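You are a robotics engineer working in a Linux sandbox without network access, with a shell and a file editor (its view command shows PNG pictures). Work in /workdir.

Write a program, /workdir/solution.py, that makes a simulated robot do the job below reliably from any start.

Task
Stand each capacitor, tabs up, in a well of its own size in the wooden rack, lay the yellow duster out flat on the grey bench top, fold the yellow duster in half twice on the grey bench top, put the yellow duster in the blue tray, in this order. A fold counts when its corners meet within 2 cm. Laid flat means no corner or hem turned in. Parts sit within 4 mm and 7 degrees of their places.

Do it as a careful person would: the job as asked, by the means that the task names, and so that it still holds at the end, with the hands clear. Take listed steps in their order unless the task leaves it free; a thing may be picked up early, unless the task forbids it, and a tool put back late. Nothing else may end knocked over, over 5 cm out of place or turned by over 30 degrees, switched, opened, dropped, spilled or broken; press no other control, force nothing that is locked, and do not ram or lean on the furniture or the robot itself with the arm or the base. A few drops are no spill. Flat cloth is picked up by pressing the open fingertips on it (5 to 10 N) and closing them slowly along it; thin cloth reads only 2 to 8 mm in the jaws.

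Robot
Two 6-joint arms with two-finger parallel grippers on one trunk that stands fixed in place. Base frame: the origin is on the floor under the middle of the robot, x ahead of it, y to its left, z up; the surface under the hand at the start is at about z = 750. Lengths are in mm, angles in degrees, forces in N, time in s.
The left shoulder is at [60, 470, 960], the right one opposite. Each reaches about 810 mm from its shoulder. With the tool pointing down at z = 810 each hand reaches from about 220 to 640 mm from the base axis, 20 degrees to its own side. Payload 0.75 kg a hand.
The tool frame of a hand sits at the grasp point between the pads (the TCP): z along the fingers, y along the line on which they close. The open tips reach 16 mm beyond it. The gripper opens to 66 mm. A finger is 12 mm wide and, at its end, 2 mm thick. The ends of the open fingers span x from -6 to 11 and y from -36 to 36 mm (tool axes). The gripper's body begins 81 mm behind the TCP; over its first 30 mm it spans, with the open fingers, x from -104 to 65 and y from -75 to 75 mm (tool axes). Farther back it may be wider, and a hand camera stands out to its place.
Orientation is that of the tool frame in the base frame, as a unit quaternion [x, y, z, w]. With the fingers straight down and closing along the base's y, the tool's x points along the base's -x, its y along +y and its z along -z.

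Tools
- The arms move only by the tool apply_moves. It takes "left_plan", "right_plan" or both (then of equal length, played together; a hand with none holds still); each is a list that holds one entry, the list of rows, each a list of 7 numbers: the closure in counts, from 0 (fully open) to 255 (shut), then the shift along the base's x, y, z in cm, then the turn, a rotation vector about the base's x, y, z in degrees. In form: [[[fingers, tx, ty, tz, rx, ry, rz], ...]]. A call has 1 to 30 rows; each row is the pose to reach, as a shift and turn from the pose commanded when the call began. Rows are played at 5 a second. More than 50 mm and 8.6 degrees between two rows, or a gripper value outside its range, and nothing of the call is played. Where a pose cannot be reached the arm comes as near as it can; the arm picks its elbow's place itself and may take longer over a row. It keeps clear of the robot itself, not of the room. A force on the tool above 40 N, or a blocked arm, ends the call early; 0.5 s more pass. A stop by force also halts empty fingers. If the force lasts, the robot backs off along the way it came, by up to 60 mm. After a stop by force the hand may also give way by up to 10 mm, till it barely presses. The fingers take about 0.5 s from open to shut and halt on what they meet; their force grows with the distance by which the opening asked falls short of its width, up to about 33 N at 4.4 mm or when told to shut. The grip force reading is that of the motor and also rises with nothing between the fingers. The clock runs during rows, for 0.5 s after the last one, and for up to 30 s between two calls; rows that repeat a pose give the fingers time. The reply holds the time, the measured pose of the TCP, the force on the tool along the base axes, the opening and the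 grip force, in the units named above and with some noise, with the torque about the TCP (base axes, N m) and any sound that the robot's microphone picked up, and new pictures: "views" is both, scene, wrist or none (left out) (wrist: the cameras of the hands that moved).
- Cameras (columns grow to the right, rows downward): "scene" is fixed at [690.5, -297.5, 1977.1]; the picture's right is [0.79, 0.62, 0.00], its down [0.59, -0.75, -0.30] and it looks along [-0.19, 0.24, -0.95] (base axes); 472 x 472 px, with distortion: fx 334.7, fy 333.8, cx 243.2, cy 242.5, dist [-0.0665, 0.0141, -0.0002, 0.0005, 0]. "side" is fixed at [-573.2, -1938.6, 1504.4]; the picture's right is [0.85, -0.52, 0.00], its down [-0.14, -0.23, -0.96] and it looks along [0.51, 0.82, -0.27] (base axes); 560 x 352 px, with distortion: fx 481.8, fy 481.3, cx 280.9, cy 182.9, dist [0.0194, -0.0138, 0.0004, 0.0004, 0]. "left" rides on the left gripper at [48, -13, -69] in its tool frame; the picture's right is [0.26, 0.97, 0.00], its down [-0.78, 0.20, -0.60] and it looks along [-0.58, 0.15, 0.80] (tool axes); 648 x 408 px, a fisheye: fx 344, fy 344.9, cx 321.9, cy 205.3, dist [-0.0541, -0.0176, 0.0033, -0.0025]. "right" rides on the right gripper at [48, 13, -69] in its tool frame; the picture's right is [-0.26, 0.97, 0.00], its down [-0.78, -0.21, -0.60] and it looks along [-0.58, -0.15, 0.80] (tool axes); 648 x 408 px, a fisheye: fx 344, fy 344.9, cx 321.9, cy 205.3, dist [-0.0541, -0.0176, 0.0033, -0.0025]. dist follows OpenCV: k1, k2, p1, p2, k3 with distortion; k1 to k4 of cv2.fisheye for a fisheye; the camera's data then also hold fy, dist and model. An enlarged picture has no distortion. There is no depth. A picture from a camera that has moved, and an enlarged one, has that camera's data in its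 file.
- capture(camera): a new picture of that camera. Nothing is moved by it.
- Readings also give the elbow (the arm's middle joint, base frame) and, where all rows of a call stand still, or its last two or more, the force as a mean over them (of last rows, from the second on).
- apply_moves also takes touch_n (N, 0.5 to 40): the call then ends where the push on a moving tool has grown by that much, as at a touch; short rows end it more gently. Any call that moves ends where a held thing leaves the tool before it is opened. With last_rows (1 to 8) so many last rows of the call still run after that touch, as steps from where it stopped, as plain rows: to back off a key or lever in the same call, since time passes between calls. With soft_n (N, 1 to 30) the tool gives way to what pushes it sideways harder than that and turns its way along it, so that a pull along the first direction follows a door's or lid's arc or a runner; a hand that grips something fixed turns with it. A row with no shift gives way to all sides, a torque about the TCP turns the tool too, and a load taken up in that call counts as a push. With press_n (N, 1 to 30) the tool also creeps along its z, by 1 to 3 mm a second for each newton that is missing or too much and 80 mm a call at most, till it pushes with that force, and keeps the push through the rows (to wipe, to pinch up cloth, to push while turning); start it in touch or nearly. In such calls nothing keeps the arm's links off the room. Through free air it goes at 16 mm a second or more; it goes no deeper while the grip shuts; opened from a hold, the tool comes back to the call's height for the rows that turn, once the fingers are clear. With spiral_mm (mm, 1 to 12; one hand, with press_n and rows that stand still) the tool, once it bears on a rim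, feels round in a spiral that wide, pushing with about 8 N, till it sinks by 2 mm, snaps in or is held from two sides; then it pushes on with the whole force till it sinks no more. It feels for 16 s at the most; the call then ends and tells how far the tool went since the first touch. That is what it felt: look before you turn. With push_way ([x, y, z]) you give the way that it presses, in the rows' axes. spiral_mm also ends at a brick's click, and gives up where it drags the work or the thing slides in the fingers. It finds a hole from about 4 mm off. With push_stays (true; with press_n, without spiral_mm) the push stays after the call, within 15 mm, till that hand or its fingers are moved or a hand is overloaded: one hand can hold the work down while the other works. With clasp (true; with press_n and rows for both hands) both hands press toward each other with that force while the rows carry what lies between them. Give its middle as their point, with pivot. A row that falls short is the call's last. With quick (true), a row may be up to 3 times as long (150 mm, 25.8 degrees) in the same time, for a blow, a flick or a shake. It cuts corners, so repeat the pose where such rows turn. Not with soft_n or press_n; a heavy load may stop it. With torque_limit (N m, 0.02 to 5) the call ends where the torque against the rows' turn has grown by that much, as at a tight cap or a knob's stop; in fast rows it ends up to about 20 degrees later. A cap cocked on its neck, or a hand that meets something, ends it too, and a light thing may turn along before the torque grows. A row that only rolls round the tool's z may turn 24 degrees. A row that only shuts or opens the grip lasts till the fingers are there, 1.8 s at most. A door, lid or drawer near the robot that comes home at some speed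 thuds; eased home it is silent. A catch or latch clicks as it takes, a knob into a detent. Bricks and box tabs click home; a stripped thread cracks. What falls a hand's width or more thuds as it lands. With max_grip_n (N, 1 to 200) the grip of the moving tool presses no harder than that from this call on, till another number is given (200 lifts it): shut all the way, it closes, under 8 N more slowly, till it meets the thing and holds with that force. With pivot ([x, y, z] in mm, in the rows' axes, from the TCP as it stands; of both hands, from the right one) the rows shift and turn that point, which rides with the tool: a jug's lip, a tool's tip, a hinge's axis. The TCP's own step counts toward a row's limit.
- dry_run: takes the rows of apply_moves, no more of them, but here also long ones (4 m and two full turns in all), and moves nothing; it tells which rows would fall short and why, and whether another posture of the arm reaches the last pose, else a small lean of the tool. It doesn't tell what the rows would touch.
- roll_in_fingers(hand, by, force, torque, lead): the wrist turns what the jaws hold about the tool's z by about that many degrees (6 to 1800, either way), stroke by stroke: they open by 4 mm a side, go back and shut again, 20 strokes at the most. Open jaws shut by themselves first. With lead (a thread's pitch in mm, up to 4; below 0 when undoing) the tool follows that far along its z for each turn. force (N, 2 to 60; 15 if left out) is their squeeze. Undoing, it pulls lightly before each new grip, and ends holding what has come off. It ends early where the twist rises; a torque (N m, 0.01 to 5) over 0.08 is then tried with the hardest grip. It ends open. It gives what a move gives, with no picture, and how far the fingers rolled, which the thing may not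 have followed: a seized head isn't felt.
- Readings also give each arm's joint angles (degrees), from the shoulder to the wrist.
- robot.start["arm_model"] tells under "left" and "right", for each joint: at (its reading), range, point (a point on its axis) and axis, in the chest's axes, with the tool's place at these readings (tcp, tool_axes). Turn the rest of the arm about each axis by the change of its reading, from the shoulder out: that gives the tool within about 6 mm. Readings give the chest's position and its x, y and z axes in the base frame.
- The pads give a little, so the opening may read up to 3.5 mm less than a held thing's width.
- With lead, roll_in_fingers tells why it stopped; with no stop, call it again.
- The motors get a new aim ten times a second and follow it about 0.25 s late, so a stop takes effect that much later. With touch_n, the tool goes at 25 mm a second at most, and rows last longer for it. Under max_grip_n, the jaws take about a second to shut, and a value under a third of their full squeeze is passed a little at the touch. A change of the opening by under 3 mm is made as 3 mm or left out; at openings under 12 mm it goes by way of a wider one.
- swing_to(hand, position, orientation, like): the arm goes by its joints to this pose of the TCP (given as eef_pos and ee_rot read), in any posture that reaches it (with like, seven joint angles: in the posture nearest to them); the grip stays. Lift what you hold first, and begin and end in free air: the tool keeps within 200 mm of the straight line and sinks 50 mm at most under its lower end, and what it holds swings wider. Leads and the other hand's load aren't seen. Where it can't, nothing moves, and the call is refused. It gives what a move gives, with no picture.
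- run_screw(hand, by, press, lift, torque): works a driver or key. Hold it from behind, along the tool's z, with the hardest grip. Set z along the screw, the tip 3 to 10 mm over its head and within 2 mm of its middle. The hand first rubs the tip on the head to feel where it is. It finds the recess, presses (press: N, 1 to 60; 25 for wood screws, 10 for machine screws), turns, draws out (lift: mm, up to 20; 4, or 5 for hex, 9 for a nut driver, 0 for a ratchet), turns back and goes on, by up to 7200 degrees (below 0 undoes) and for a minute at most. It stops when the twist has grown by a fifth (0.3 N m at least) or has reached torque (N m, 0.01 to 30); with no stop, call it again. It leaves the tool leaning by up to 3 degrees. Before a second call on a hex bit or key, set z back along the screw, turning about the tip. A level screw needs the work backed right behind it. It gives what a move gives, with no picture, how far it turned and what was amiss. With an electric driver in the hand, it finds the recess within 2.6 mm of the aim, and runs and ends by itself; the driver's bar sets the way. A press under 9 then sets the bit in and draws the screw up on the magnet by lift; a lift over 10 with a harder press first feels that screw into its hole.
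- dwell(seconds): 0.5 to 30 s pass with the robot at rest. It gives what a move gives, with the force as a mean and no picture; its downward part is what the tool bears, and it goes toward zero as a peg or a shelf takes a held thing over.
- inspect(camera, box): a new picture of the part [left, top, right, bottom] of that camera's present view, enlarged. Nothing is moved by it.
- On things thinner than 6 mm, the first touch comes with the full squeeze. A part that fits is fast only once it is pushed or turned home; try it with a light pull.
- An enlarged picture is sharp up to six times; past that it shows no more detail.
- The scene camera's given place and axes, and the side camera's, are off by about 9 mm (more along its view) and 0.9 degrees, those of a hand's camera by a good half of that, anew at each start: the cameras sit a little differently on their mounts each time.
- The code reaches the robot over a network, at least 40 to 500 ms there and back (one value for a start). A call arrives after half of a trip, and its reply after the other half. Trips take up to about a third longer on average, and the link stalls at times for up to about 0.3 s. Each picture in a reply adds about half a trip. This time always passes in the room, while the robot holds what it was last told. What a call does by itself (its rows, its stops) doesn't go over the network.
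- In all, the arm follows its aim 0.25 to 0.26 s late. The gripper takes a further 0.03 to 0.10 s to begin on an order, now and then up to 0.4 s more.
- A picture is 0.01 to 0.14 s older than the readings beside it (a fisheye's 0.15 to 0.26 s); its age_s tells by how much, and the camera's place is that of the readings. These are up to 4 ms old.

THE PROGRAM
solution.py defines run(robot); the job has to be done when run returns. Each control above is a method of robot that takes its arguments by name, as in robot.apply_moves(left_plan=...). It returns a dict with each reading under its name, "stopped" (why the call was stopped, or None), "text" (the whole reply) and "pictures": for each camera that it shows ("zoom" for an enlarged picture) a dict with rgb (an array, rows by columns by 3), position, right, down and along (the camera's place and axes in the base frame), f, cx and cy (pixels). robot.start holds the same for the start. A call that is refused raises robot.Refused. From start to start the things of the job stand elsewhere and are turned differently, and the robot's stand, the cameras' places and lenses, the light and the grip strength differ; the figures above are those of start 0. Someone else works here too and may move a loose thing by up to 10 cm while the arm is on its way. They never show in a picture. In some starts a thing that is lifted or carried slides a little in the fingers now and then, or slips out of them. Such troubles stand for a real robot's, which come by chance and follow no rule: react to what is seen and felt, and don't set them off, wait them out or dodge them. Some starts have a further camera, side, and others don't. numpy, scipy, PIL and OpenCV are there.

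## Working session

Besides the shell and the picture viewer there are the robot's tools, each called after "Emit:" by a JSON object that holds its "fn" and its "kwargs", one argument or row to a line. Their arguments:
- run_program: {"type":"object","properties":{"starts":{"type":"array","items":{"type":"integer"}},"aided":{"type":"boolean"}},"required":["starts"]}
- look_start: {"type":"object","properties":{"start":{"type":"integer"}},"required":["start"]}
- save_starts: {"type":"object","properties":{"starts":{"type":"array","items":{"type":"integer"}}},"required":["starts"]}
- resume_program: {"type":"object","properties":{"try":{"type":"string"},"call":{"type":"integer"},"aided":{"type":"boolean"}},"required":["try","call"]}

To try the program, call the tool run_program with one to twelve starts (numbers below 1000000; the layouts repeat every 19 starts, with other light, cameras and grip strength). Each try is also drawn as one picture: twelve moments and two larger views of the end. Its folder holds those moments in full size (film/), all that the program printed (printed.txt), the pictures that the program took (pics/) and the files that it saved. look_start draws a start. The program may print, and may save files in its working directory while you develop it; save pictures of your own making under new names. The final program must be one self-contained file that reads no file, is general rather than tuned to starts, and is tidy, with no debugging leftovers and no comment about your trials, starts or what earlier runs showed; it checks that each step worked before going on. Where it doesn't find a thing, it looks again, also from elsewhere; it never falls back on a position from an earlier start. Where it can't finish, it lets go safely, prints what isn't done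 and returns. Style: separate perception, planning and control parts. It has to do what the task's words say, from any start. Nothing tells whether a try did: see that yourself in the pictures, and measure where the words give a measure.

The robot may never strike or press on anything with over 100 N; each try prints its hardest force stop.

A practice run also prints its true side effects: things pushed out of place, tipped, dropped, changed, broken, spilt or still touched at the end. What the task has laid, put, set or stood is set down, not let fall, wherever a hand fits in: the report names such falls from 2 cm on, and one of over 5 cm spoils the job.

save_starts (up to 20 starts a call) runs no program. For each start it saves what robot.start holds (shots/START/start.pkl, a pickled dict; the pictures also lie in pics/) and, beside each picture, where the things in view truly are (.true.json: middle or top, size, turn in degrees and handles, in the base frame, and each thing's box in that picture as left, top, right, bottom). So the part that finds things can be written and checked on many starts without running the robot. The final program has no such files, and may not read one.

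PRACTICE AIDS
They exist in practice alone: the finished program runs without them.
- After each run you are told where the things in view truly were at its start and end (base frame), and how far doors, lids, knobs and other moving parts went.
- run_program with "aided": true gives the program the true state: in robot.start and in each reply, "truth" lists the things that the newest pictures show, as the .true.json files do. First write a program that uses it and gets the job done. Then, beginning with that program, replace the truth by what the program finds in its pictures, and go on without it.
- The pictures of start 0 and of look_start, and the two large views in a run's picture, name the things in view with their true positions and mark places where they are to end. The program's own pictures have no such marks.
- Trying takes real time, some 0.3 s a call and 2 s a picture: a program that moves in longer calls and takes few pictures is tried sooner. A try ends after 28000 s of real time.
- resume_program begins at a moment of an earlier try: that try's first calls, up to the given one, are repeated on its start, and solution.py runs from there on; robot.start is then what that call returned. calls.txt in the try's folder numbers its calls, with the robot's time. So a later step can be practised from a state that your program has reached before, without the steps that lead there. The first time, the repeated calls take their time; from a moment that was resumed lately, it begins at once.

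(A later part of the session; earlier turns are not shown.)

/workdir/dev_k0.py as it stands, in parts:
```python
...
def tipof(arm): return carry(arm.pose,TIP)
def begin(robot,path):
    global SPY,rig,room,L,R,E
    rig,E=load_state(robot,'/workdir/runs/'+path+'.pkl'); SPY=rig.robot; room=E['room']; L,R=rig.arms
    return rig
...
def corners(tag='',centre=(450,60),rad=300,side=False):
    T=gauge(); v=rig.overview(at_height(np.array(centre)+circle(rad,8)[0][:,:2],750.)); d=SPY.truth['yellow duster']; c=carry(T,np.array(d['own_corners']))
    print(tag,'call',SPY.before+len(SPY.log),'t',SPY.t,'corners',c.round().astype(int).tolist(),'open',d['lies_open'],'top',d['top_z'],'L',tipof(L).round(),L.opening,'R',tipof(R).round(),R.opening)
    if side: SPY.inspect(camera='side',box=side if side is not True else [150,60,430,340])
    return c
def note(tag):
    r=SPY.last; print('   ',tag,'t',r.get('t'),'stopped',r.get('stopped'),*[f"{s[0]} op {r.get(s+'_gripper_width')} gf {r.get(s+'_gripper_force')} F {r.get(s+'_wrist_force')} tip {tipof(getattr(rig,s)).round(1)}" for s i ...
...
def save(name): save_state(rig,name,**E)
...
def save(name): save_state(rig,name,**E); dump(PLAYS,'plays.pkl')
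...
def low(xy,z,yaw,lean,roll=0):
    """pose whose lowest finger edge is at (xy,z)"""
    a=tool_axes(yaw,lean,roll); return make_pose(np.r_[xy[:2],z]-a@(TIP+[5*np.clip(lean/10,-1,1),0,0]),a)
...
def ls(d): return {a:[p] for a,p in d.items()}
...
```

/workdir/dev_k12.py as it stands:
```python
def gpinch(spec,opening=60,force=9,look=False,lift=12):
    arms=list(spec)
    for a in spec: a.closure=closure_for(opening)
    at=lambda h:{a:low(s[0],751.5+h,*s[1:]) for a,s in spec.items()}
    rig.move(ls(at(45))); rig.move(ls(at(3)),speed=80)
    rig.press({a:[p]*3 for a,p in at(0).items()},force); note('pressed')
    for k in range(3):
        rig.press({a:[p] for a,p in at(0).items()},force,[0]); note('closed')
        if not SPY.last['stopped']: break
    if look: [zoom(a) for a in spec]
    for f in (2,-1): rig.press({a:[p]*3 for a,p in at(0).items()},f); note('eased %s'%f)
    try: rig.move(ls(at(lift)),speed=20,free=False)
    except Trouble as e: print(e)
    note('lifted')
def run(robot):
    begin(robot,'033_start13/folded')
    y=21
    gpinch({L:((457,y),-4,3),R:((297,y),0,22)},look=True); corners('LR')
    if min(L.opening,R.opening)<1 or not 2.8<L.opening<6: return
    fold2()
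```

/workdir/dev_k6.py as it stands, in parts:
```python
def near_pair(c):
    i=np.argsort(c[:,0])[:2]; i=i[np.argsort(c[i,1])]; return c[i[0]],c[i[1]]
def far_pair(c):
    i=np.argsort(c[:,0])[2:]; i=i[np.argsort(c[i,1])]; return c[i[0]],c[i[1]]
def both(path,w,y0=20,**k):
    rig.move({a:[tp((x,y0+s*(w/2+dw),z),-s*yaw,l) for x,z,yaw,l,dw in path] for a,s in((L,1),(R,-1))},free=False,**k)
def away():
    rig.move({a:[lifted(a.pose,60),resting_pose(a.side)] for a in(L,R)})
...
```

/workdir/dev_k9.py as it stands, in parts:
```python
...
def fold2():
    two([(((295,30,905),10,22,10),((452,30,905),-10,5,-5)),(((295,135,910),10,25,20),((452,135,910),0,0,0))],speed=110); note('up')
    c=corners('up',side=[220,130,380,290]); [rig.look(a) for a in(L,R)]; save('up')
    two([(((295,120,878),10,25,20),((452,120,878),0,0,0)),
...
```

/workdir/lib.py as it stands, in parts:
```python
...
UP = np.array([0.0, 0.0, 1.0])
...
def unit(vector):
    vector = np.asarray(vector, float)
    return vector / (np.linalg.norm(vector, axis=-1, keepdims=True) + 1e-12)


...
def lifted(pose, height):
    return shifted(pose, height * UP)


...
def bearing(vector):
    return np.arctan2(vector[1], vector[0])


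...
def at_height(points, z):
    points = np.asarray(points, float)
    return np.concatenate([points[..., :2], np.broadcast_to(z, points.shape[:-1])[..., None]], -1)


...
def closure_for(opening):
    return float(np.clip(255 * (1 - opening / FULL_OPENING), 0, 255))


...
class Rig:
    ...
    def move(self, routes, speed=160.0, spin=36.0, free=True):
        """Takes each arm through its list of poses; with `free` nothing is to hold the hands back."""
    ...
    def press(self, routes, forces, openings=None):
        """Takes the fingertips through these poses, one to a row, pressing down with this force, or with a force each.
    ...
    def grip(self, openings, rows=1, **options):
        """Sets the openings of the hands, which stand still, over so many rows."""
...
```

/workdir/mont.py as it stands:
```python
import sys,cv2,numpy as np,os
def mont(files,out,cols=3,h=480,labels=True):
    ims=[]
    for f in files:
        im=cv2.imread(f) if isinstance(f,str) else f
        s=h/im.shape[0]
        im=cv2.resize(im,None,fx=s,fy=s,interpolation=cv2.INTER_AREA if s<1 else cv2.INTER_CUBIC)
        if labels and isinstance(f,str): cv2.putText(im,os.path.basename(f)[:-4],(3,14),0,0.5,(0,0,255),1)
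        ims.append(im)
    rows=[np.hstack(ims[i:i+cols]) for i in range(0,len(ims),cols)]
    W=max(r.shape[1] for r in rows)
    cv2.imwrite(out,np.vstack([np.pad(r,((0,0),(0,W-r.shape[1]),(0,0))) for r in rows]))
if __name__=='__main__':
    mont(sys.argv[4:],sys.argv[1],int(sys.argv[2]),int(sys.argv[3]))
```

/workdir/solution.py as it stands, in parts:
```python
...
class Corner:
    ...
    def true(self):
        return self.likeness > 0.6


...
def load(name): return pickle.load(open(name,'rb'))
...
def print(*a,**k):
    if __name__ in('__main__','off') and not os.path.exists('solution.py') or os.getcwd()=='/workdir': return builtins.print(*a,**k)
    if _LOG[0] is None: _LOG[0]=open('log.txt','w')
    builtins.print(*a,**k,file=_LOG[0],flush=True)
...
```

```bash
cd /workdir; cat dev_common.py dev_k6.py dev_k7.py dev_k8.py dev_k9.py dev_k11.py
```

```text
import pickle, time, os
np.set_printoptions(precision=2,suppress=True,linewidth=200,sign=' ')
class Spy:
    """Wraps the robot: keeps the newest truth and a log of calls."""
    def __init__(s,robot): s.r=robot; s.start=robot.start; s.Refused=robot.Refused; s.truth={}; s.before=0; s.log=[]; s.last=robot.start; s.t=0; s.note(robot.start)
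    def note(s,r):
        for t in r.get('truth') or []:
            if 'capacitor' in t['name'] and 'rack' not in t['name']: continue
            s.truth[t['name']]=t
        if r.get('truth'): s.all=r['truth']
        s.t=r.get('t',s.t)
    def __getattr__(s,name):
        f=getattr(s.r,name)
        def g(**kw):
            t=time.time(); r=f(**kw); s.note(r); s.last=r
            s.log.append((name,{k:v for k,v in kw.items()},{k:v for k,v in r.items() if k not in('pictures',)},time.time()-t))
            return r
        return g
def save_state(rig,name,**extra):
    r=rig.robot; rig.robot=None
    pickle.dump((rig.__dict__,extra),open(name,'wb')) ; rig.robot=r
def P(p,yaw=0,lean=0,roll=0): return make_pose(p,tool_axes(yaw,lean,roll))
def save_view(v,name): cv2.imwrite(name,np.clip(v.rgb,0,255).astype(np.uint8)[...,::-1])
class _U(pickle.Unpickler):
    def find_class(s,m,n): return globals()[n] if n in globals() and not m.startswith(('numpy','builtins','copyreg','scipy')) else super().find_class(m,n)
class _P(pickle.Pickler):
    def reducer_override(s,o):
        if isinstance(o,type) and globals().get(o.__name__) is o and o.__module__==__name__: return (eval,('__import__("builtins").KLASS["%s"]'%o.__name__,))
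        return NotImplemented
import builtins; builtins.KLASS=globals()
def dump(o,name): _P(open(name,'wb')).dump(o)
def load(name): return pickle.load(open(name,'rb'))
def save_state(rig,name,**extra):
    spy=rig.robot; d=dict(rig.__dict__); d.pop('robot')
    n=getattr(spy,'before',0)+len(spy.log); dump((d,extra,n),name+'.pkl'); print('STATE',name,'call',n,'t',spy.t,'real',round(sum(l[3] for l in spy.log)))
def load_state(robot,name):
    d,extra,n=load(name); rig=Rig.__new__(Rig); rig.__dict__.update(d)
    if robot is not None: rig.robot=Spy(robot); rig.robot.before=n
    return rig,extra
_LOG=[None]
def print(*a,**k):
    if __name__ in('__main__','off') and not os.path.exists('solution.py') or os.getcwd()=='/workdir': return builtins.print(*a,**k)
    if _LOG[0] is None: _LOG[0]=open('log.txt','w')
    builtins.print(*a,**k,file=_LOG[0],flush=True)
FMT={}
def trace(*names):
    for n in names:
        def mk(f,n):
            def g(*a,**k):
                try: r=f(*a,**k)
                except Trouble as e:
                    print(' ',n,'TROUBLE',e,'call',SPY.before+len(SPY.log),'t',SPY.t); raise
                print(' ',n,'call',SPY.before+len(SPY.log),'t',SPY.t,FMT.get(n,lambda r,a:'')(r,a)); return r
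            return g
        globals()[n]=mk(globals()[n],n)
def near_pair(c):
    i=np.argsort(c[:,0])[:2]; i=i[np.argsort(c[i,1])]; return c[i[0]],c[i[1]]
def far_pair(c):
    i=np.argsort(c[:,0])[2:]; i=i[np.argsort(c[i,1])]; return c[i[0]],c[i[1]]
def both(path,w,y0=20,**k):
    rig.move({a:[tp((x,y0+s*(w/2+dw),z),-s*yaw,l) for x,z,yaw,l,dw in path] for a,s in((L,1),(R,-1))},free=False,**k)
def away():
    rig.move({a:[lifted(a.pose,60),resting_pose(a.side)] for a in(L,R)})
def edge_pinch(c,opening=40,side=7,depth=9,lean=8,**k):
    r,l=near_pair(c); e=unit(at_height(l-r,0)); n=np.cross(e,UP); yaw=np.degrees(bearing(n))
    a,b=r+e*(side+opening)+n*depth,l-e*(side+opening)+n*depth
    kpinch({R:(a,-e,yaw+5,lean),L:(b,e,yaw-5,lean)},opening=opening,**k)
    return np.linalg.norm(a-b)
def bis_pinch(c,opening=32,d=8,**k):
    r,l=near_pair(c); e=unit(at_height(l-r,0)); n=np.cross(e,UP); yaw=np.degrees(bearing(n))
    a,b=r+unit(n+e)*(d+opening),l+unit(n-e)*(d+opening)
    kpinch({R:(a,-unit(n+e),yaw+135,9),L:(b,-unit(n-e),yaw-135,9)},opening=opening,**k)
    return np.linalg.norm(a-b)
def spinch(spec,opening=46,force=6,rows=3,look=False,lift=20):
    """spec arm->(xy,yaw,lean)"""
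    for a in spec: a.closure=closure_for(opening)
    at=lambda h:{a:low(s[0],751.5+h,*s[1:]) for a,s in spec.items()}
    rig.move(ls(at(45))); rig.move(ls(at(3)),speed=80)
    rig.press({a:[p]*3 for a,p in at(0).items()},force); note('pressed')
    if look: [rig.look(a) for a in spec]
    rig.grip({a:0 for a in spec},rows=rows); note('closed')
    if look: [rig.look(a) for a in spec]
    rig.move(ls(at(lift)),speed=60,free=False); note('lifted')
def two(rows,**k):
    rig.move({R:[tp(*r) for r,l in rows],L:[tp(*l) for r,l in rows]},free=False,**k)
def wpinch(spec,opening=64,force=6,step=5,look=False,lift=20):
    arms=list(spec)
    for a in spec: a.closure=closure_for(opening)
    at=lambda h:{a:low(s[0],751.5+h,*s[1:]) for a,s in spec.items()}
    rig.move(ls(at(45))); rig.move(ls(at(3)),speed=80)
    rig.press({a:[p]*3 for a,p in at(0).items()},force); note('pressed')
    if look: [rig.look(a) for a in spec]
    for k in range(3):
        os_=list(np.arange(opening-step,11,-step))+[0]
        rig.press({a:[p]*len(os_) for a,p in at(0).items()},force,os_); note('closed')
        if not SPY.last['stopped']: break
        opening=min(a.opening for a in arms)
    if look: [rig.look(a) for a in spec]
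    rig.move(ls(at(lift)),speed=60,free=False); note('lifted')
def quiet():
    T=gauge(); SPY.capture(camera='scene'); return carry(T,np.array(SPY.truth['yellow duster']['own_corners']))
def close(a,at,force,os_):
    for k in range(3):
        rig.press({a:[at(0)]*len(os_)},force,os_)
        if not SPY.last['stopped']: break
        print('      stop',a.opening); os_=[o for o in os_ if o<a.opening-2] or [0]
def test(a,depth,y,yaw,lean,opening,force,mode,lift=45):
    c0=quiet(); lo=c0[[3,2]]; up=c0[[0,1]]
    x=min(np.interp(y,lo[:,1],lo[:,0]),np.interp(y,up[:,1],up[:,0]))-depth
    at=lambda h:low((x,y),751.5+h,yaw,lean)
    a.closure=closure_for(opening); rig.go(a,at(30)); rig.go(a,at(3),speed=80); rig.press({a:[at(0)]*3},force); t0=SPY.t
    if mode=='fast': close(a,at,force,[0])
    elif mode=='n':
        rel([a],[(closure_for(opening),0,0,0)]*5,press_n=8,push_way=[0,0,-1]); rel([a],[(c,0,0,0) for c in np.linspace(a.closure,255,9)[1:]],press_n=8,push_way=[0,0,-1])
    else: close(a,at,force,list(np.arange(opening-5,11,-5))+[0])
    o=[a.opening]
    if mode=='re':
        close(a,at,force,[20]); close(a,at,force,[0]); o.append(a.opening)
    if mode=='air':
        close(a,at,force,[20]); rig.go(a,at(0),free=False); rig.grip({a:0}); o.append(a.opening)
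    rig._call('dwell',seconds=1.5); o.append(a.opening)
    t1=SPY.t; c1=quiet()
    try: rig.go(a,at(lift),speed=60,free=False)
    except Trouble as e: print(e)
    c2=quiet(); o.append(a.opening); rig.look(a)
    print((round(x),y),yaw,'op',opening,'F',force,mode,'t',round(t1-t0,1),'reads',o,'gf',a.grip_force,'close',np.linalg.norm(c1-c0,axis=1).round(),'lift',np.linalg.norm(c2-c1,axis=1).round(),'call',SPY.before+len(SPY.log))
    rig.go(a,at(3),speed=60,free=False); rig.press({a:[at(0)]*2},force); rig.press({a:[at(0)]*4},force,list(np.linspace(14,opening,4))); rig.go(a,at(30),free=False)
def fpinch(spec,opening=50,force=9,look=False,lift=20):
    arms=list(spec)
    for a in spec: a.closure=closure_for(opening)
    at=lambda h:{a:low(s[0],751.5+h,*s[1:]) for a,s in spec.items()}
    rig.move(ls(at(45))); rig.move(ls(at(3)),speed=80)
    rig.press({a:[p]*3 for a,p in at(0).items()},force); note('pressed')
    for k in range(3):
        rig.press({a:[p] for a,p in at(0).items()},force,[0]); note('closed')
        if not SPY.last['stopped']: break
    if look: [rig.look(a) for a in spec]
    try: rig.move(ls(at(lift)),speed=60,free=False)
    except Trouble as e: print(e)
    note('lifted')
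def fold2():
    two([(((295,30,905),10,22,10),((452,30,905),-10,5,-5)),(((295,135,910),10,25,20),((452,135,910),0,0,0))],speed=110); note('up')
    c=corners('up',side=[220,130,380,290]); [rig.look(a) for a in(L,R)]; save('up')
    two([(((295,120,878),10,25,20),((452,120,878),0,0,0)),
(((295,85,845),10,25,15),((452,85,845),0,0,0)),
(((295,30,795),5,22,10),((452,30,795),0,2,-5)),
(((295,0,770),0,22,10),((452,0,770),0,2,-10)),
(((295,-8,765),0,22,10),((452,-8,765),0,2,-12))],speed=100); note('down')
    c=corners('down',centre=(380,30),rad=190); [rig.look(a) for a in(L,R)]; save('down')
    rig.grip({L:30,R:30},rows=1); away()
    c=corners('folded',side=[220,130,380,290],centre=(380,30),rad=190); save('folded2')
def ticket():
    import glob
    for i in range(100):
        try: os.close(os.open('/tmp/ticket_%d'%i,os.O_CREAT|os.O_EXCL)); return i
        except FileExistsError: pass
def zoom(a):
    rig.look(a,carry(a.pose,box_surface((-25,-38,0),(25,38,16),100)))
def xpinch(a,xy,yaw,lean,opening,force,mode):
    at=lambda h:low(xy,751.5+h,yaw,lean)
    pr=lambda f,os_:rig.press({a:[at(0)]*len(os_)},f,os_)
    c0=quiet()
    a.closure=closure_for(opening); rig.go(a,at(45)); rig.go(a,at(3),speed=80)
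    pr(force,[opening]*3); note('pressed'); zoom(a)
    def cl(f,os_):
        for k in range(3):
            pr(f,os_)
            if not SPY.last['stopped']: break
            os_=[o for o in os_ if o<a.opening-2] or [os_[-1]]
        note('closed to %s'%os_[-1]); zoom(a); print('      moved',(quiet()-c0).round().astype(int)[:,:2].tolist())
    if mode=='fast':
        cl(force,[0]); pr(2,[0]*3); note('eased'); pr(-1,[0]*3); note('eased'); zoom(a)
    if mode=='air':
        cl(force,[opening-10]); cl(force,[24]); rig.go(a,at(2),free=False); note('up'); zoom(a); rig.grip({a:0}); note('shut'); zoom(a)
    for h in (4,10,40):
        try: rig.go(a,at(h),speed=20,free=False)
        except Trouble as e: print(e)
        note('lifted %s'%h); zoom(a)
    print('      moved',(quiet()-c0).round().astype(int)[:,:2].tolist())
def run(robot):
    begin(robot,'033_start13/folded')
    i=ticket(); spec=[(60,9,'fast'),(60,7,'air')][i%2]; print(i,spec)
    rig.go(L,low((400,250),900,-90,0),low((455,21),860,-178,-4))
    xpinch(L,(457,21),-180,-4,*spec)
```

```bash
cd /workdir; tail -42 runs/033_start13/solution.py; cat runs/033_start13/log.txt | cut -c1-260; ls runs/033_start13 runs/023_start13; python3 -c "
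import json
d=json.load(open('shots/13/pics/000_scene.true.json'))
print([t for t in (d if isinstance(d,list) else d['things']) if 'duster' in t['name']])"
```

```text
    c0=quiet(); lo=c0[[3,2]]; up=c0[[0,1]]
    x=min(np.interp(y,lo[:,1],lo[:,0]),np.interp(y,up[:,1],up[:,0]))-depth
    at=lambda h:low((x,y),751.5+h,yaw,lean)
    a.closure=closure_for(opening); rig.go(a,at(30)); rig.go(a,at(3),speed=80); rig.press({a:[at(0)]*3},force); t0=SPY.t
    if mode=='fast': close(a,at,force,[0])
    elif mode=='n':
        rel([a],[(closure_for(opening),0,0,0)]*5,press_n=8,push_way=[0,0,-1]); rel([a],[(c,0,0,0) for c in np.linspace(a.closure,255,9)[1:]],press_n=8,push_way=[0,0,-1])
    else: close(a,at,force,list(np.arange(opening-5,11,-5))+[0])
    o=[a.opening]
    if mode=='re':
        close(a,at,force,[20]); close(a,at,force,[0]); o.append(a.opening)
    if mode=='air':
        close(a,at,force,[20]); rig.go(a,at(0),free=False); rig.grip({a:0}); o.append(a.opening)
    rig._call('dwell',seconds=1.5); o.append(a.opening)
    t1=SPY.t; c1=quiet()
    try: rig.go(a,at(lift),speed=60,free=False)
    except Trouble as e: print(e)
    c2=quiet(); o.append(a.opening); rig.look(a)
    print((round(x),y),yaw,'op',opening,'F',force,mode,'t',round(t1-t0,1),'reads',o,'gf',a.grip_force,'close',np.linalg.norm(c1-c0,axis=1).round(),'lift',np.linalg.norm(c2-c1,axis=1).round(),'call',SPY.before+len(SPY.log))
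    rig.go(a,at(3),speed=60,free=False); rig.press({a:[at(0)]*2},force); rig.press({a:[at(0)]*4},force,list(np.linspace(14,opening,4))); rig.go(a,at(30),free=False)

def stretch(pl,pr,amount,force=2,opening=40):
    """pl,pr=(xy,yaw,lean)"""
    d=unit(np.array(pl[0],float)-pr[0])*amount/2
    at=lambda h,s=0:{L:low(np.array(pl[0])+s*d,751.5+h,*pl[1:]),R:low(np.array(pr[0])-s*d,751.5+h,*pr[1:])}
    L.closure=R.closure=closure_for(opening); rig.move(ls(at(40))); rig.move(ls(at(3)),speed=80); rig.press({a:[p]*3 for a,p in at(0).items()},force); p0=[tipof(a) for a in(L,R)]
    rig.press({a:[at(0,s)[a] for s in list(np.linspace(0,1,7)[1:])+[1,1]] for a in(L,R)},force); note('stretched'); print('   moved',[(tipof(a)-p).round(1) for a,p in zip((L,R),p0)]); [rig.look(a) for a in(L,R)]
    rig.move({a:[lifted(a.pose,40)] for a in(L,R)},free=False)
def run(robot):
    begin(robot,'023_start13/flat')
    c=corners('start')
    stretch(((625,135),-25,28),((628,-92),30,28),45)
    c=corners('stretched')
    r0,l0=near_pair(c); r1,l1=far_pair(c)
    mr,ml=(r0+r1)/2,(l0+l1)/2; e=unit(at_height(ml-mr,0)); n=np.cross(e,UP); yaw=np.degrees(bearing(e))
    a,b=mr+13*e+5*n,ml-13*e+5*n
    wpinch({R:(a,yaw,12),L:(b,yaw-180,12)},opening=50)
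    w=np.linalg.norm(tipof(L)-tipof(R)); print('w',w)
    both([(490,945,90,25,3)],w,y0=25,speed=110); note('up'); corners('up',side=True)
    both([(470,918,90,25,3),(430,885,90,25,3),(335,800,90,20,3),(303,768,90,15,2),(295,762,90,15,2)],w,y0=25,speed=110); note('down')
    rig.grip({L:30,R:30},rows=1); away()
    c=corners('folded',centre=(380,30),rad=190); save('folded')
start call 368 t 594.3 corners [[656, -109, 751], [645, 153, 751], [268, 170, 751], [268, -124, 759]] open 0.96 top 769.0 L [  259.   501.  1024.] 41.6 R [ 278. -441. 1000.] 42.4
    stretched t 605.1 stopped None l op 39.4 gf 1.9 F [11.9, -10.4, 6.0] tip [ 625.6  145.   755. ] r op 39.2 gf 0.1 F [20.3, 17.0, 6.8] tip [ 629.  -100.4  753.7]
   moved [array([-2.1, 12.4, -0.5]), array([ -1. , -10.4,  -0.3])]
stretched call 376 t 607.5 corners [[656, -124, 751], [648, 165, 751], [268, 170, 751], [268, -124, 759]] open 0.98 top 763.0 L [ 627.  145.  797.] 38.9 R [629. -99. 796.] 39.4
    pressed t 614.3 stopped None l op 50.0 gf 0.1 F [-10.5, 8.3, 13.8] tip [ 462.1  152.5  753.6] r op 50.2 gf 0.1 F [2.1, 3.1, 10.4] tip [ 467.  -105.9  752.2]
    closed t 622.4 stopped None l op 5.4 gf 4.6 F [-0.5, 0.8, 13.7] tip [ 462.7  152.5  753.4] r op 6.8 gf 5.2 F [7.7, 5.9, 12.8] tip [ 466.1 -107.5  752. ]
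    lifted t 624.1 stopped None l op 2.4 gf 32.7 F [11.7, -7.5, -2.8] tip [ 463.3  150.3  772. ] r op 2.4 gf 33.2 F [9.1, 6.9, -2.1] tip [ 465.8 -106.2  770. ]
w 256.5070757907501
    up t 627.1 stopped None l op 2.4 gf 32.8 F [-8.8, 2.1, -5.0] tip [ 486.7  154.6  944.5] r op 2.4 gf 33.0 F [-1.4, 1.5, -3.2] tip [ 486.7 -105.5  943.3]
up call 383 t 627.1 corners [[494, -121, 765], [481, 163, 773], [479, 166, 762], [478, -121, 764]] open 0.06 top 961.0 L [ 487.  155.  944.] 2.4 R [ 487. -106.  943.] 2.4
    down t 631.4 stopped None l op 2.4 gf 32.6 F [0.6, 0.0, -0.8] tip [ 295.   154.9  761.6] r op 2.4 gf 33.1 F [3.1, 2.5, -0.7] tip [ 295.8 -102.3  764.4]
folded call 388 t 636.8 corners [[475, -122, 751], [470, 163, 753], [471, 173, 751], [469, -124, 751]] open 0.51 top 767.0 L [  257.   500.  1022.] 30.5 R [ 275. -438. 1001.] 30.2
STATE folded call 388 t 636.8 real 77
runs/023_start13:
calls.txt
down.pkl
film
film.png
flat.pkl
flat2.pkl
hang.pkl
log.txt
pics
plays.pkl
printed.txt
solution.py

runs/033_start13:
calls.txt
film
film.png
folded.pkl
log.txt
pics
plays.pkl
printed.txt
solution.py
[{'name': 'yellow duster', 'centre': [431.0, 66.0, 768.0], 'corners': [[346.0, 163.0, 752.0], [328.0, 13.0, 765.0], [569.0, 37.0, 763.0], [536.0, 117.0, 766.0]], 'top_z': 810.0, 'own_corners': [[517.0, 90.0, 751.0], [569.0, 37.0, 763.0], [298.0, 75.0, 752.0], [399.0, 164.0, 751.0]], 'lies_open': 0.26, 'box': [229, 184, 290, 243]}, {'name': 'duster tray', 'top': [450.0, -250.0, 754.0], 'size': [224.0, 274.0], 'yaw': -90.0}]
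```

```bash
cd /workdir; cat > dev_k16.py <<'EOF'
def show(tag,**k):
    c=corners(tag,**k); print('    spread',round(max(np.linalg.norm(a-b) for a in c for b in c))); return c
def stretch(pl,pr,amount,force=2,opening=40):
    """pl,pr=(xy,yaw,lean)"""
    d=unit(np.array(pl[0],float)-pr[0])*amount/2
    at=lambda h,s=0:{L:low(np.array(pl[0])+s*d,751.5+h,*pl[1:]),R:low(np.array(pr[0])-s*d,751.5+h,*pr[1:])}
    L.closure=R.closure=closure_for(opening); rig.move(ls(at(40))); rig.move(ls(at(3)),speed=80); rig.press({a:[p]*3 for a,p in at(0).items()},force); p0=[tipof(a) for a in(L,R)]
    rig.press({a:[at(0,s)[a] for s in list(np.linspace(0,1,7)[1:])+[1,1]] for a in(L,R)},force); note('stretched'); print('   moved',[(tipof(a)-p).round(1) for a,p in zip((L,R),p0)])
    rig.move({a:[lifted(a.pose,40)] for a in(L,R)},free=False)
def run(robot):
    begin(robot,'023_start13/flat')
    c=corners('start')
    stretch(((625,135),-25,28),((628,-92),30,28),45)
    c=corners('stretched'); save('stretched')
    r0,l0=near_pair(c); r1,l1=far_pair(c)
    mr,ml=(r0+r1)/2,(l0+l1)/2; e=unit(at_height(ml-mr,0)); n=np.cross(e,UP); yaw=np.degrees(bearing(e))
    a,b=mr+13*e,ml-13*e
    gpinch({R:(a,yaw,12),L:(b,yaw-180,12)},opening=50,force=7)
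    w=np.linalg.norm(tipof(L)-tipof(R)); print('w',w)
    both([(440,860,90,20,2),(360,950,90,25,3),(268,955,90,25,3)],w,y0=25,speed=110); note('up'); corners('up',side=True)
    both([(270,945,90,25,3),(288,918,90,25,3),(328,885,90,25,3),(423,800,90,20,3),(455,768,90,15,2),(463,762,90,15,2)],w,y0=25,speed=110); note('down')
    rig.grip({L:30,R:30},rows=1); away()
    c=corners('folded',centre=(380,30),rad=190); save('folded')
    y=c[:,1].mean(); x=c[:,0].max()
    gpinch({L:((460,y),-4,3),R:((x+15,y),0,22)}); corners('LR')
    if min(L.opening,R.opening)<1: return
    fold2(); show('end',centre=(380,30),rad=150)
EOF
python3 build.py dev_k0.py dev_k6.py dev_k7.py dev_k8.py dev_k9.py dev_k11.py dev_k12.py dev_k16.py
```

```text
(no output)
```

Emit:
{"fn": "resume_program", "kwargs": {
  "try": "runs/023_start13",
  "call": 367,
  "aided": true
}}

```text
start 13: the program crashed; ended at 643 s after 22 calls; force stops 0; side effects: none; picture: runs/049_start13/film.png
truly, at the start (base frame, mm): wooden capacitor rack middle [621.0, 366.0, 764.0], turned -72.0 degrees; blue capacitor middle [427.0, 353.0, 782.0], turned -123.0 degrees; blue capacitor middle [353.0, 551.0, 782.0], turned -109.0 degrees; white capacitor middle [352.0, 221.0, 785.0], turned -55.0 degrees; white capacitor middle [349.0, 462.0, 785.0], turned -62.0 degrees; silver capacitor middle [417.0, 456.0, 789.0], turned -81.0 degrees; silver capacitor middle [478.0, 445.0, 789.0], turned -80.0 degrees; black capacitor middle [476.0, 505.0, 793.0], turned -93.0 degrees; black capacitor middle [310.0, 282.0, 793.0], turned -96.0 degrees; yellow duster middle [431.0, 66.0, 768.0], its own corners [[517.0, 90.0, 751.0], [569.0, 37.0, 763.0], [298.0, 75.0, 752.0], [399.0, 164.0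, 751.0]], 26% lying open; grey bench top top [600.0, 115.0, 750.0], turned 90.0 degrees; duster tray top [450.0, -250.0, 754.0], turned -90.0 degrees; blue tray middle [450.0, -250.0, 765.0], turned -90.0 degrees
truly, at the end (base frame, mm): wooden capacitor rack middle [622.0, 366.0, 764.0], turned -72.0 degrees; blue capacitor middle [630.0, 461.0, 790.0], turned -113.0 degrees; blue capacitor middle [575.0, 443.0, 790.0], turned -139.0 degrees; white capacitor middle [592.0, 392.0, 793.0], turned -25.0 degrees; white capacitor middle [647.0, 409.0, 793.0], turned -52.0 degrees; silver capacitor middle [608.0, 337.0, 797.0], turned -89.0 degrees; silver capacitor middle [664.0, 354.0, 797.0], turned -111.0 degrees; black capacitor middle [682.0, 296.0, 801.0], turned -73.0 degrees; black capacitor middle [627.0, 278.0, 801.0], turned -117.0 degrees; yellow duster middle [378.0, 28.0, 753.0], its own corners [[297.0, -123.0, 755.0], [319.0, 155.0, 767.0], [288.0, 175.0, 752.0], [279.0, -119.0, 754.0]], 50% lying open; grey bench top top [600.0, 115.0, 750.0], turned 90.0 degrees; duster tray top [450.0, -250.0, 754.0], turned -90.0 degrees; blue tray middle [450.0, -250.0, 765.0], turned -90.0 degrees
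Traceback (most recent call last):
  File "solution.py", line 2160, in run
    gpinch({L:((460,y),-4,3),R:((x+15,y),0,22)}); corners('LR')
    ~~~~~~^^^^^^^^^^^^^^^^^^^^^^^^^^^^^^^^^^^^^^
  File "solution.py", line 2119, in gpinch
    rig.move(ls(at(45))); rig.move(ls(at(3)),speed=80)
                          ~~~~~~~~^^^^^^^^^^^^^^^^^^^^
  File "solution.py", line 1460, in move
    tracks = [arm.joints_along(poses) for arm, poses in zip(arms, timed)]
              ~~~~~~~~~~~~~~~~^^^^^^^
  File "solution.py", line 1348, in joints_along
    raise Trouble(f'the {self.side} arm does not reach {np.round(pose[:3, 3])}')
<run_path>.Trouble: the left arm does not reach [ 463.   18.  771.]
```

```bash
cd /workdir; cut -c1-230 runs/049_start13/log.txt; ls runs/049_start13/pics; cat sheet.py
```

```text
start call 368 t 594.3 corners [[656, -109, 751], [645, 153, 751], [268, 170, 751], [268, -124, 759]] open 0.96 top 769.0 L [  259.   501.  1024.] 41.6 R [ 278. -441. 1000.] 42.4
    stretched t 605.1 stopped None l op 39.4 gf 1.9 F [11.9, -10.4, 6.0] tip [ 625.6  145.   755. ] r op 39.2 gf 0.1 F [20.3, 17.0, 6.8] tip [ 629.  -100.4  753.7]
   moved [array([-2.1, 12.4, -0.5]), array([ -1. , -10.4,  -0.3])]
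stretched call 374 t 607.0 corners [[656, -124, 751], [648, 165, 751], [268, 170, 751], [268, -124, 759]] open 0.98 top 763.0 L [ 627.  146.  797.] 38.9 R [628. -99. 795.] 39.4
STATE stretched call 374 t 607.0 real 19
    pressed t 613.7 stopped None l op 49.7 gf 0.0 F [-5.6, 2.6, 12.3] tip [ 457.3  151.8  753.5] r op 50.2 gf 0.2 F [5.4, 5.0, 12.2] tip [ 462.9 -107.9  752.3]
    closed t 619.4 stopped None l op 4.9 gf 5.9 F [-2.6, 2.0, 13.1] tip [ 458.   152.6  753.6] r op 2.7 gf 32.7 F [-2.8, -1.7, 12.9] tip [ 461.6 -107.5  752.5]
    eased 2 t 620.7 stopped None l op 4.1 gf 3.5 F [-7.4, 6.4, 10.6] tip [ 458.3  152.4  753.7] r op 2.7 gf 32.7 F [1.1, -0.5, 7.7] tip [ 461.4 -106.2  752.6]
    eased -1 t 621.9 stopped None l op 2.4 gf 32.9 F [-1.2, 2.1, -5.7] tip [ 458.9  150.   754.1] r op 2.4 gf 33.0 F [-0.2, 0.0, -6.3] tip [ 462.6 -104.   757.2]
    lifted t 623.8 stopped None l op 2.4 gf 33.3 F [1.8, -0.1, -1.5] tip [ 458.5  149.7  765.8] r op 2.4 gf 33.1 F [-8.1, -6.9, -0.4] tip [ 460.  -106.1  764.6]
w 255.77674103530924
    up t 628.0 stopped None l op 2.4 gf 32.6 F [7.5, -7.1, 2.8] tip [ 269.   154.9  953.9] r op 2.4 gf 33.4 F [0.2, 4.1, 0.3] tip [ 266.8 -104.6  955. ]
up call 383 t 628.0 corners [[277, -123, 779], [267, 162, 782], [265, 164, 772], [258, -122, 778]] open 0.06 top 975.0 L [ 269.  155.  954.] 2.4 R [ 267. -105.  955.] 2.4
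    down t 632.4 stopped None l op 2.4 gf 32.8 F [-0.9, -1.0, 0.2] tip [ 460.8  153.8  762.8] r op 2.4 gf 33.2 F [-1.9, -0.6, -0.4] tip [ 460.3 -104.2  762.1]
folded call 388 t 638.0 corners [[299, -127, 755], [321, 151, 767], [290, 171, 752], [281, -123, 754]] open 0.5 top 770.0 L [  256.   500.  1022.] 30.5 R [ 279. -439. 1004.] 30.2
STATE folded call 388 t 638.0 real 97
423_zoom.json
423_zoom.png
424_zoom.json
424_zoom.png
430_zoom.json
430_zoom.png
440_zoom.json
440_zoom.png
441_zoom.json
441_zoom.png
445_zoom.json
445_zoom.png
import sys,glob
from mont import mont
# sheet.py run cols h [pattern] [from] [to]
a=sys.argv; fs=sorted(glob.glob(f'runs/{a[1]}/pics/*.png'),key=lambda f:int(f.split('/')[-1].split('_')[0]))
if len(a)>4: fs=[f for f in fs if any(p in f.split('/')[-1] for p in a[4].split(','))]
if len(a)>5: fs=fs[int(a[5]):int(a[6]) if len(a)>6 else None]
print([f.split('/')[-1][:-4] for f in fs]); mont(fs,'v/a.png',int(a[2]),int(a[3]))
```

```bash
cd /workdir; python3 sheet.py 049_start13 3 470 zoom
```

```text
['423_zoom', '424_zoom', '430_zoom', '440_zoom', '441_zoom', '445_zoom']
```

View /workdir/v/a.png

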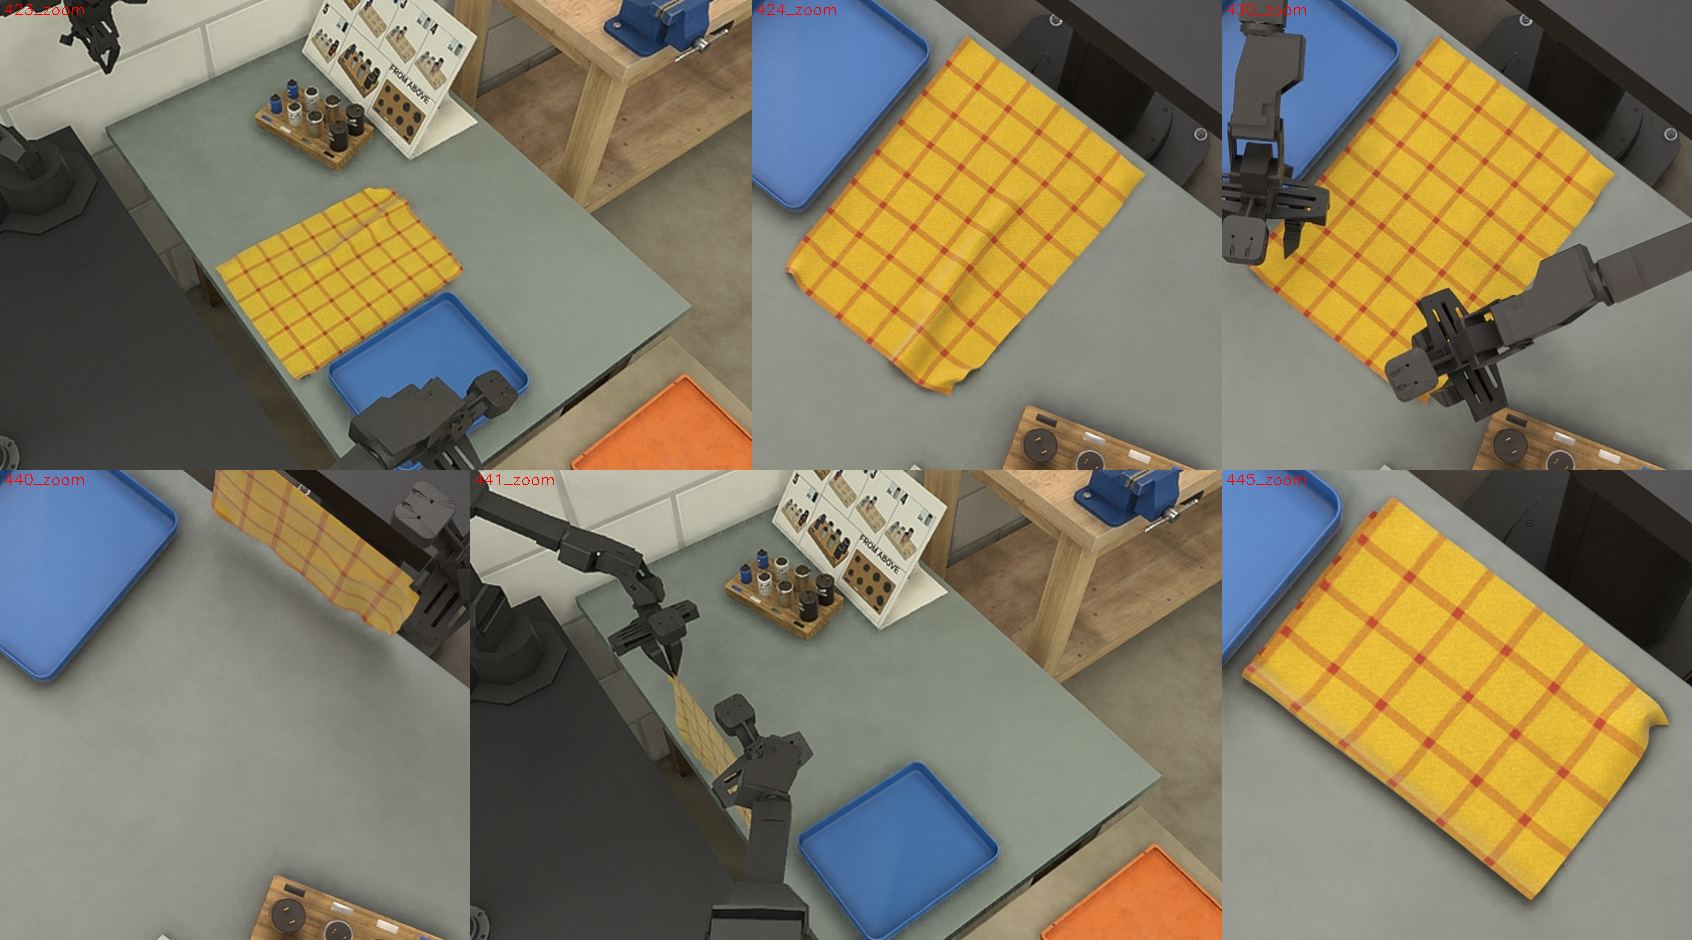

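```bash
cd /workdir; for r in 041 042 043 044 045 046 047; do echo == $r; grep -v "^    [a-z]* .*stopped" runs/${r}_start13/log.txt | cut -c1-150; done; python3 sheet.py 041_start13 5 330
```

```text
== 041
LR call 398 t 653.9 corners [[479, -107, 752], [481, 120, 752], [482, 140, 752], [476, -109, 751]] open 0.44 top 784.0 L [ 459.   19.  765.] 3.5 R [ 3
up call 400 t 658.1 corners [[477, 108, 785], [472, 139, 796], [471, 146, 777], [472, 125, 777]] open 0.08 top 927.0 L [ 452.  133.  908.] 3.5 R [ 299
STATE up call 403 t 658.1 real 94
down call 405 t 662.7 corners [[483, 87, 753], [479, 91, 756], [479, 110, 757], [479, 103, 751]] open 0.24 top 785.0 L [455. -11. 768.] 3.5 R [299.  -
STATE down call 407 t 662.7 real 122
folded call 410 t 669.9 corners [[482, 90, 753], [478, 95, 757], [478, 113, 758], [478, 106, 752]] open 0.26 top 781.0 L [  260.   500.  1024.] 29.4 R
STATE folded2 call 411 t 669.9 real 134
== 042
[[ 477.  139.  781.]
 [ 471.  167.  792.]
 [ 471.  173.  773.]
 [ 472.  152.  773.]]
down call 407 t 664.8 corners [[486, 80, 755], [476, 81, 757], [477, 109, 757], [478, 104, 754]] open 0.24 top 784.0 L [453. -15. 763.] 3.5 R [296. -1
folded call 411 t 678.5 corners [[486, 81, 754], [476, 83, 756], [477, 110, 756], [477, 105, 753]] open 0.27 top 782.0 L [  259.   499.  1023.] 14.3 R
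STATE folded2 call 411 t 678.5 real 58
pinched call 420 t 693.0 corners [[490, 56, 755], [476, 54, 757], [486, 86, 757], [486, 81, 753]] open 0.23 top 803.0 L [  259.   499.  1024.] 14.3 R 
mid call 422 t 696.4 corners [[517, -65, 751], [510, -77, 753], [512, -35, 756], [512, -41, 752]] open 0.15 top 857.0 L [  259.   499.  1024.] 14.3 R 
in call 424 t 700.1 corners [[500, -195, 756], [525, -229, 757], [495, -174, 762], [493, -175, 759]] open 0.19 top 799.0 L [  259.   499.  1024.] 14.3
end call 427 t 705.8 corners [[500, -195, 756], [525, -229, 757], [495, -174, 762], [493, -175, 759]] open 0.2 top 796.0 L [  259.   499.  1024.] 14.3
== 043
(135, 900) [[24, -21, 777], [18, 6, 788], [17, 12, 769], [19, -8, 769]] 920.0 3.5
(130, 880) [[20, -20, 754], [14, -3, 762], [15, 9, 751], [17, -4, 751]] 899.0 3.5
(120, 865) [[22, -10, 752], [16, 7, 755], [17, 22, 751], [18, 10, 751]] 883.0 3.5
(100, 845) [[23, 12, 752], [15, 34, 754], [18, 44, 751], [19, 33, 751]] 862.0 3.5
(75, 820) [[23, 39, 752], [15, 60, 754], [17, 69, 752], [18, 59, 751]] 837.0 3.5
(50, 795) [[23, 63, 753], [16, 82, 755], [18, 94, 753], [19, 83, 751]] 812.0 3.5
(25, 775) [[25, 88, 753], [20, 99, 756], [20, 116, 756], [21, 108, 751]] 795.0 3.5
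== 044
hang         y [-23.  -7.  13.   7.] z [ 35.  28.  27.  46.] x [ 25.  20.  19.  20.] spread 37 top 927.0 3.5
20 s         y [-22.  -6.  14.   7.] z [ 37.  29.  29.  47.] x [ 24.  19.  18.  18.] spread 37 top 930.0 3.5
hang         y [-28. -11.  11.   5.] z [ 32.  25.  24.  43.] x [ 26.  22.  22.  22.] spread 40 top 923.0 3.5
zip          y [  97.  119.  124.  107.] z [ 6.  2.  8.  7.] x [ 38.  24.  23.  18.] spread 30 top 786.0 3.5
  hang       y [-18.  -8.  14.   8.] z [ 31.  24.  23.  41.] x [ 24.  20.  18.  18.] spread 34 top 927.0 3.5
plain        y [  97.  118.  124.  105.] z [  4.   3.  12.   7.] x [ 29.  23.  23.  23.] spread 29 top 786.0 3.5
  hang       y [-24. -13.   6.  -1.] z [ 31.  23.  22.  41.] x [ 23.  22.  21.  20.] spread 31 top 922.0 3.5
unzip        y [-11.  18.  21.   9.] z [ 1.  1.  1.  9.] x [ 4.  4.  3.  1.] spread 32 top 919.0 3.5
== 045
start call 368 t 594.3 corners [[656, -109, 751], [645, 153, 751], [268, 170, 751], [268, -124, 759]] open 0.96 top 769.0 L [  259.   501.  1024.] 41.
[np.float64(262.2), np.float64(377.4), np.float64(294.1), np.float64(388.4), np.float64(477.9), np.float64(467.9)]
  stroke [ 589.1  107.   755.9] [ 664.1  154.5  756.1] aim [ 673.  174.  751.] anchor moved [ 0.7  0.5 -0.1] [-25.0, 6.5, 9.2]
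ironed call 374 t 611.7 corners [[673, -92, 751], [710, 187, 751], [336, 192, 751], [321, -94, 760]] open 0.9 top 764.0 L [  259.   499.  1023.] 15.7 
[np.float64(281.4), np.float64(374.0), np.float64(286.5), np.float64(352.1), np.float64(440.7), np.float64(480.0)]
== 046
pinched call 421 t 688.6 corners [[486, 86, 754], [476, 84, 759], [481, 107, 761], [482, 102, 756]] open 0.25 top 791.0 L [  260.   500.  1025.] 29.4 
    spread 24
mid call 423 t 692.1 corners [[503, -4, 754], [491, -55, 755], [492, 14, 761], [494, 9, 757]] open 0.27 top 829.0 L [  260.   500.  1025.] 29.4 R [ 45
    spread 69
in call 425 t 695.5 corners [[523, -152, 759], [505, -211, 759], [512, -143, 775], [513, -143, 772]] open 0.29 top 786.0 L [  260.   500.  1026.] 29.4
    spread 70
end call 428 t 701.2 corners [[523, -152, 759], [505, -211, 759], [512, -143, 774], [513, -143, 772]] open 0.3 top 785.0 L [  260.   500.  1026.] 29.4
    spread 70
== 047
pinched call 421 t 684.1 corners [[476, 92, 754], [462, 94, 758], [468, 114, 760], [470, 107, 755]] open 0.24 top 800.0 L [  260.   500.  1025.] 29.4 
    spread 24
mid call 423 t 687.5 corners [[545, -73, 753], [530, -74, 758], [537, -53, 758], [539, -59, 754]] open 0.2 top 844.0 L [  260.   500.  1025.] 29.4 R [
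    spread 22
in call 425 t 690.8 corners [[548, -208, 758], [532, -218, 761], [541, -197, 768], [543, -200, 762]] open 0.23 top 796.0 L [  260.   500.  1025.] 29.4
    spread 24
end call 428 t 696.6 corners [[548, -207, 758], [533, -217, 761], [540, -196, 767], [543, -199, 762]] open 0.26 top 781.0 L [  260.   500.  1026.] 29.
    spread 23
['447_zoom', '452_zoom', '453_zoom', '457_zoom', '459_zoom', '460_zoom', '461_left', '462_right', '464_zoom', '465_left', '466_right', '469_zoom', '470_zoom']
```

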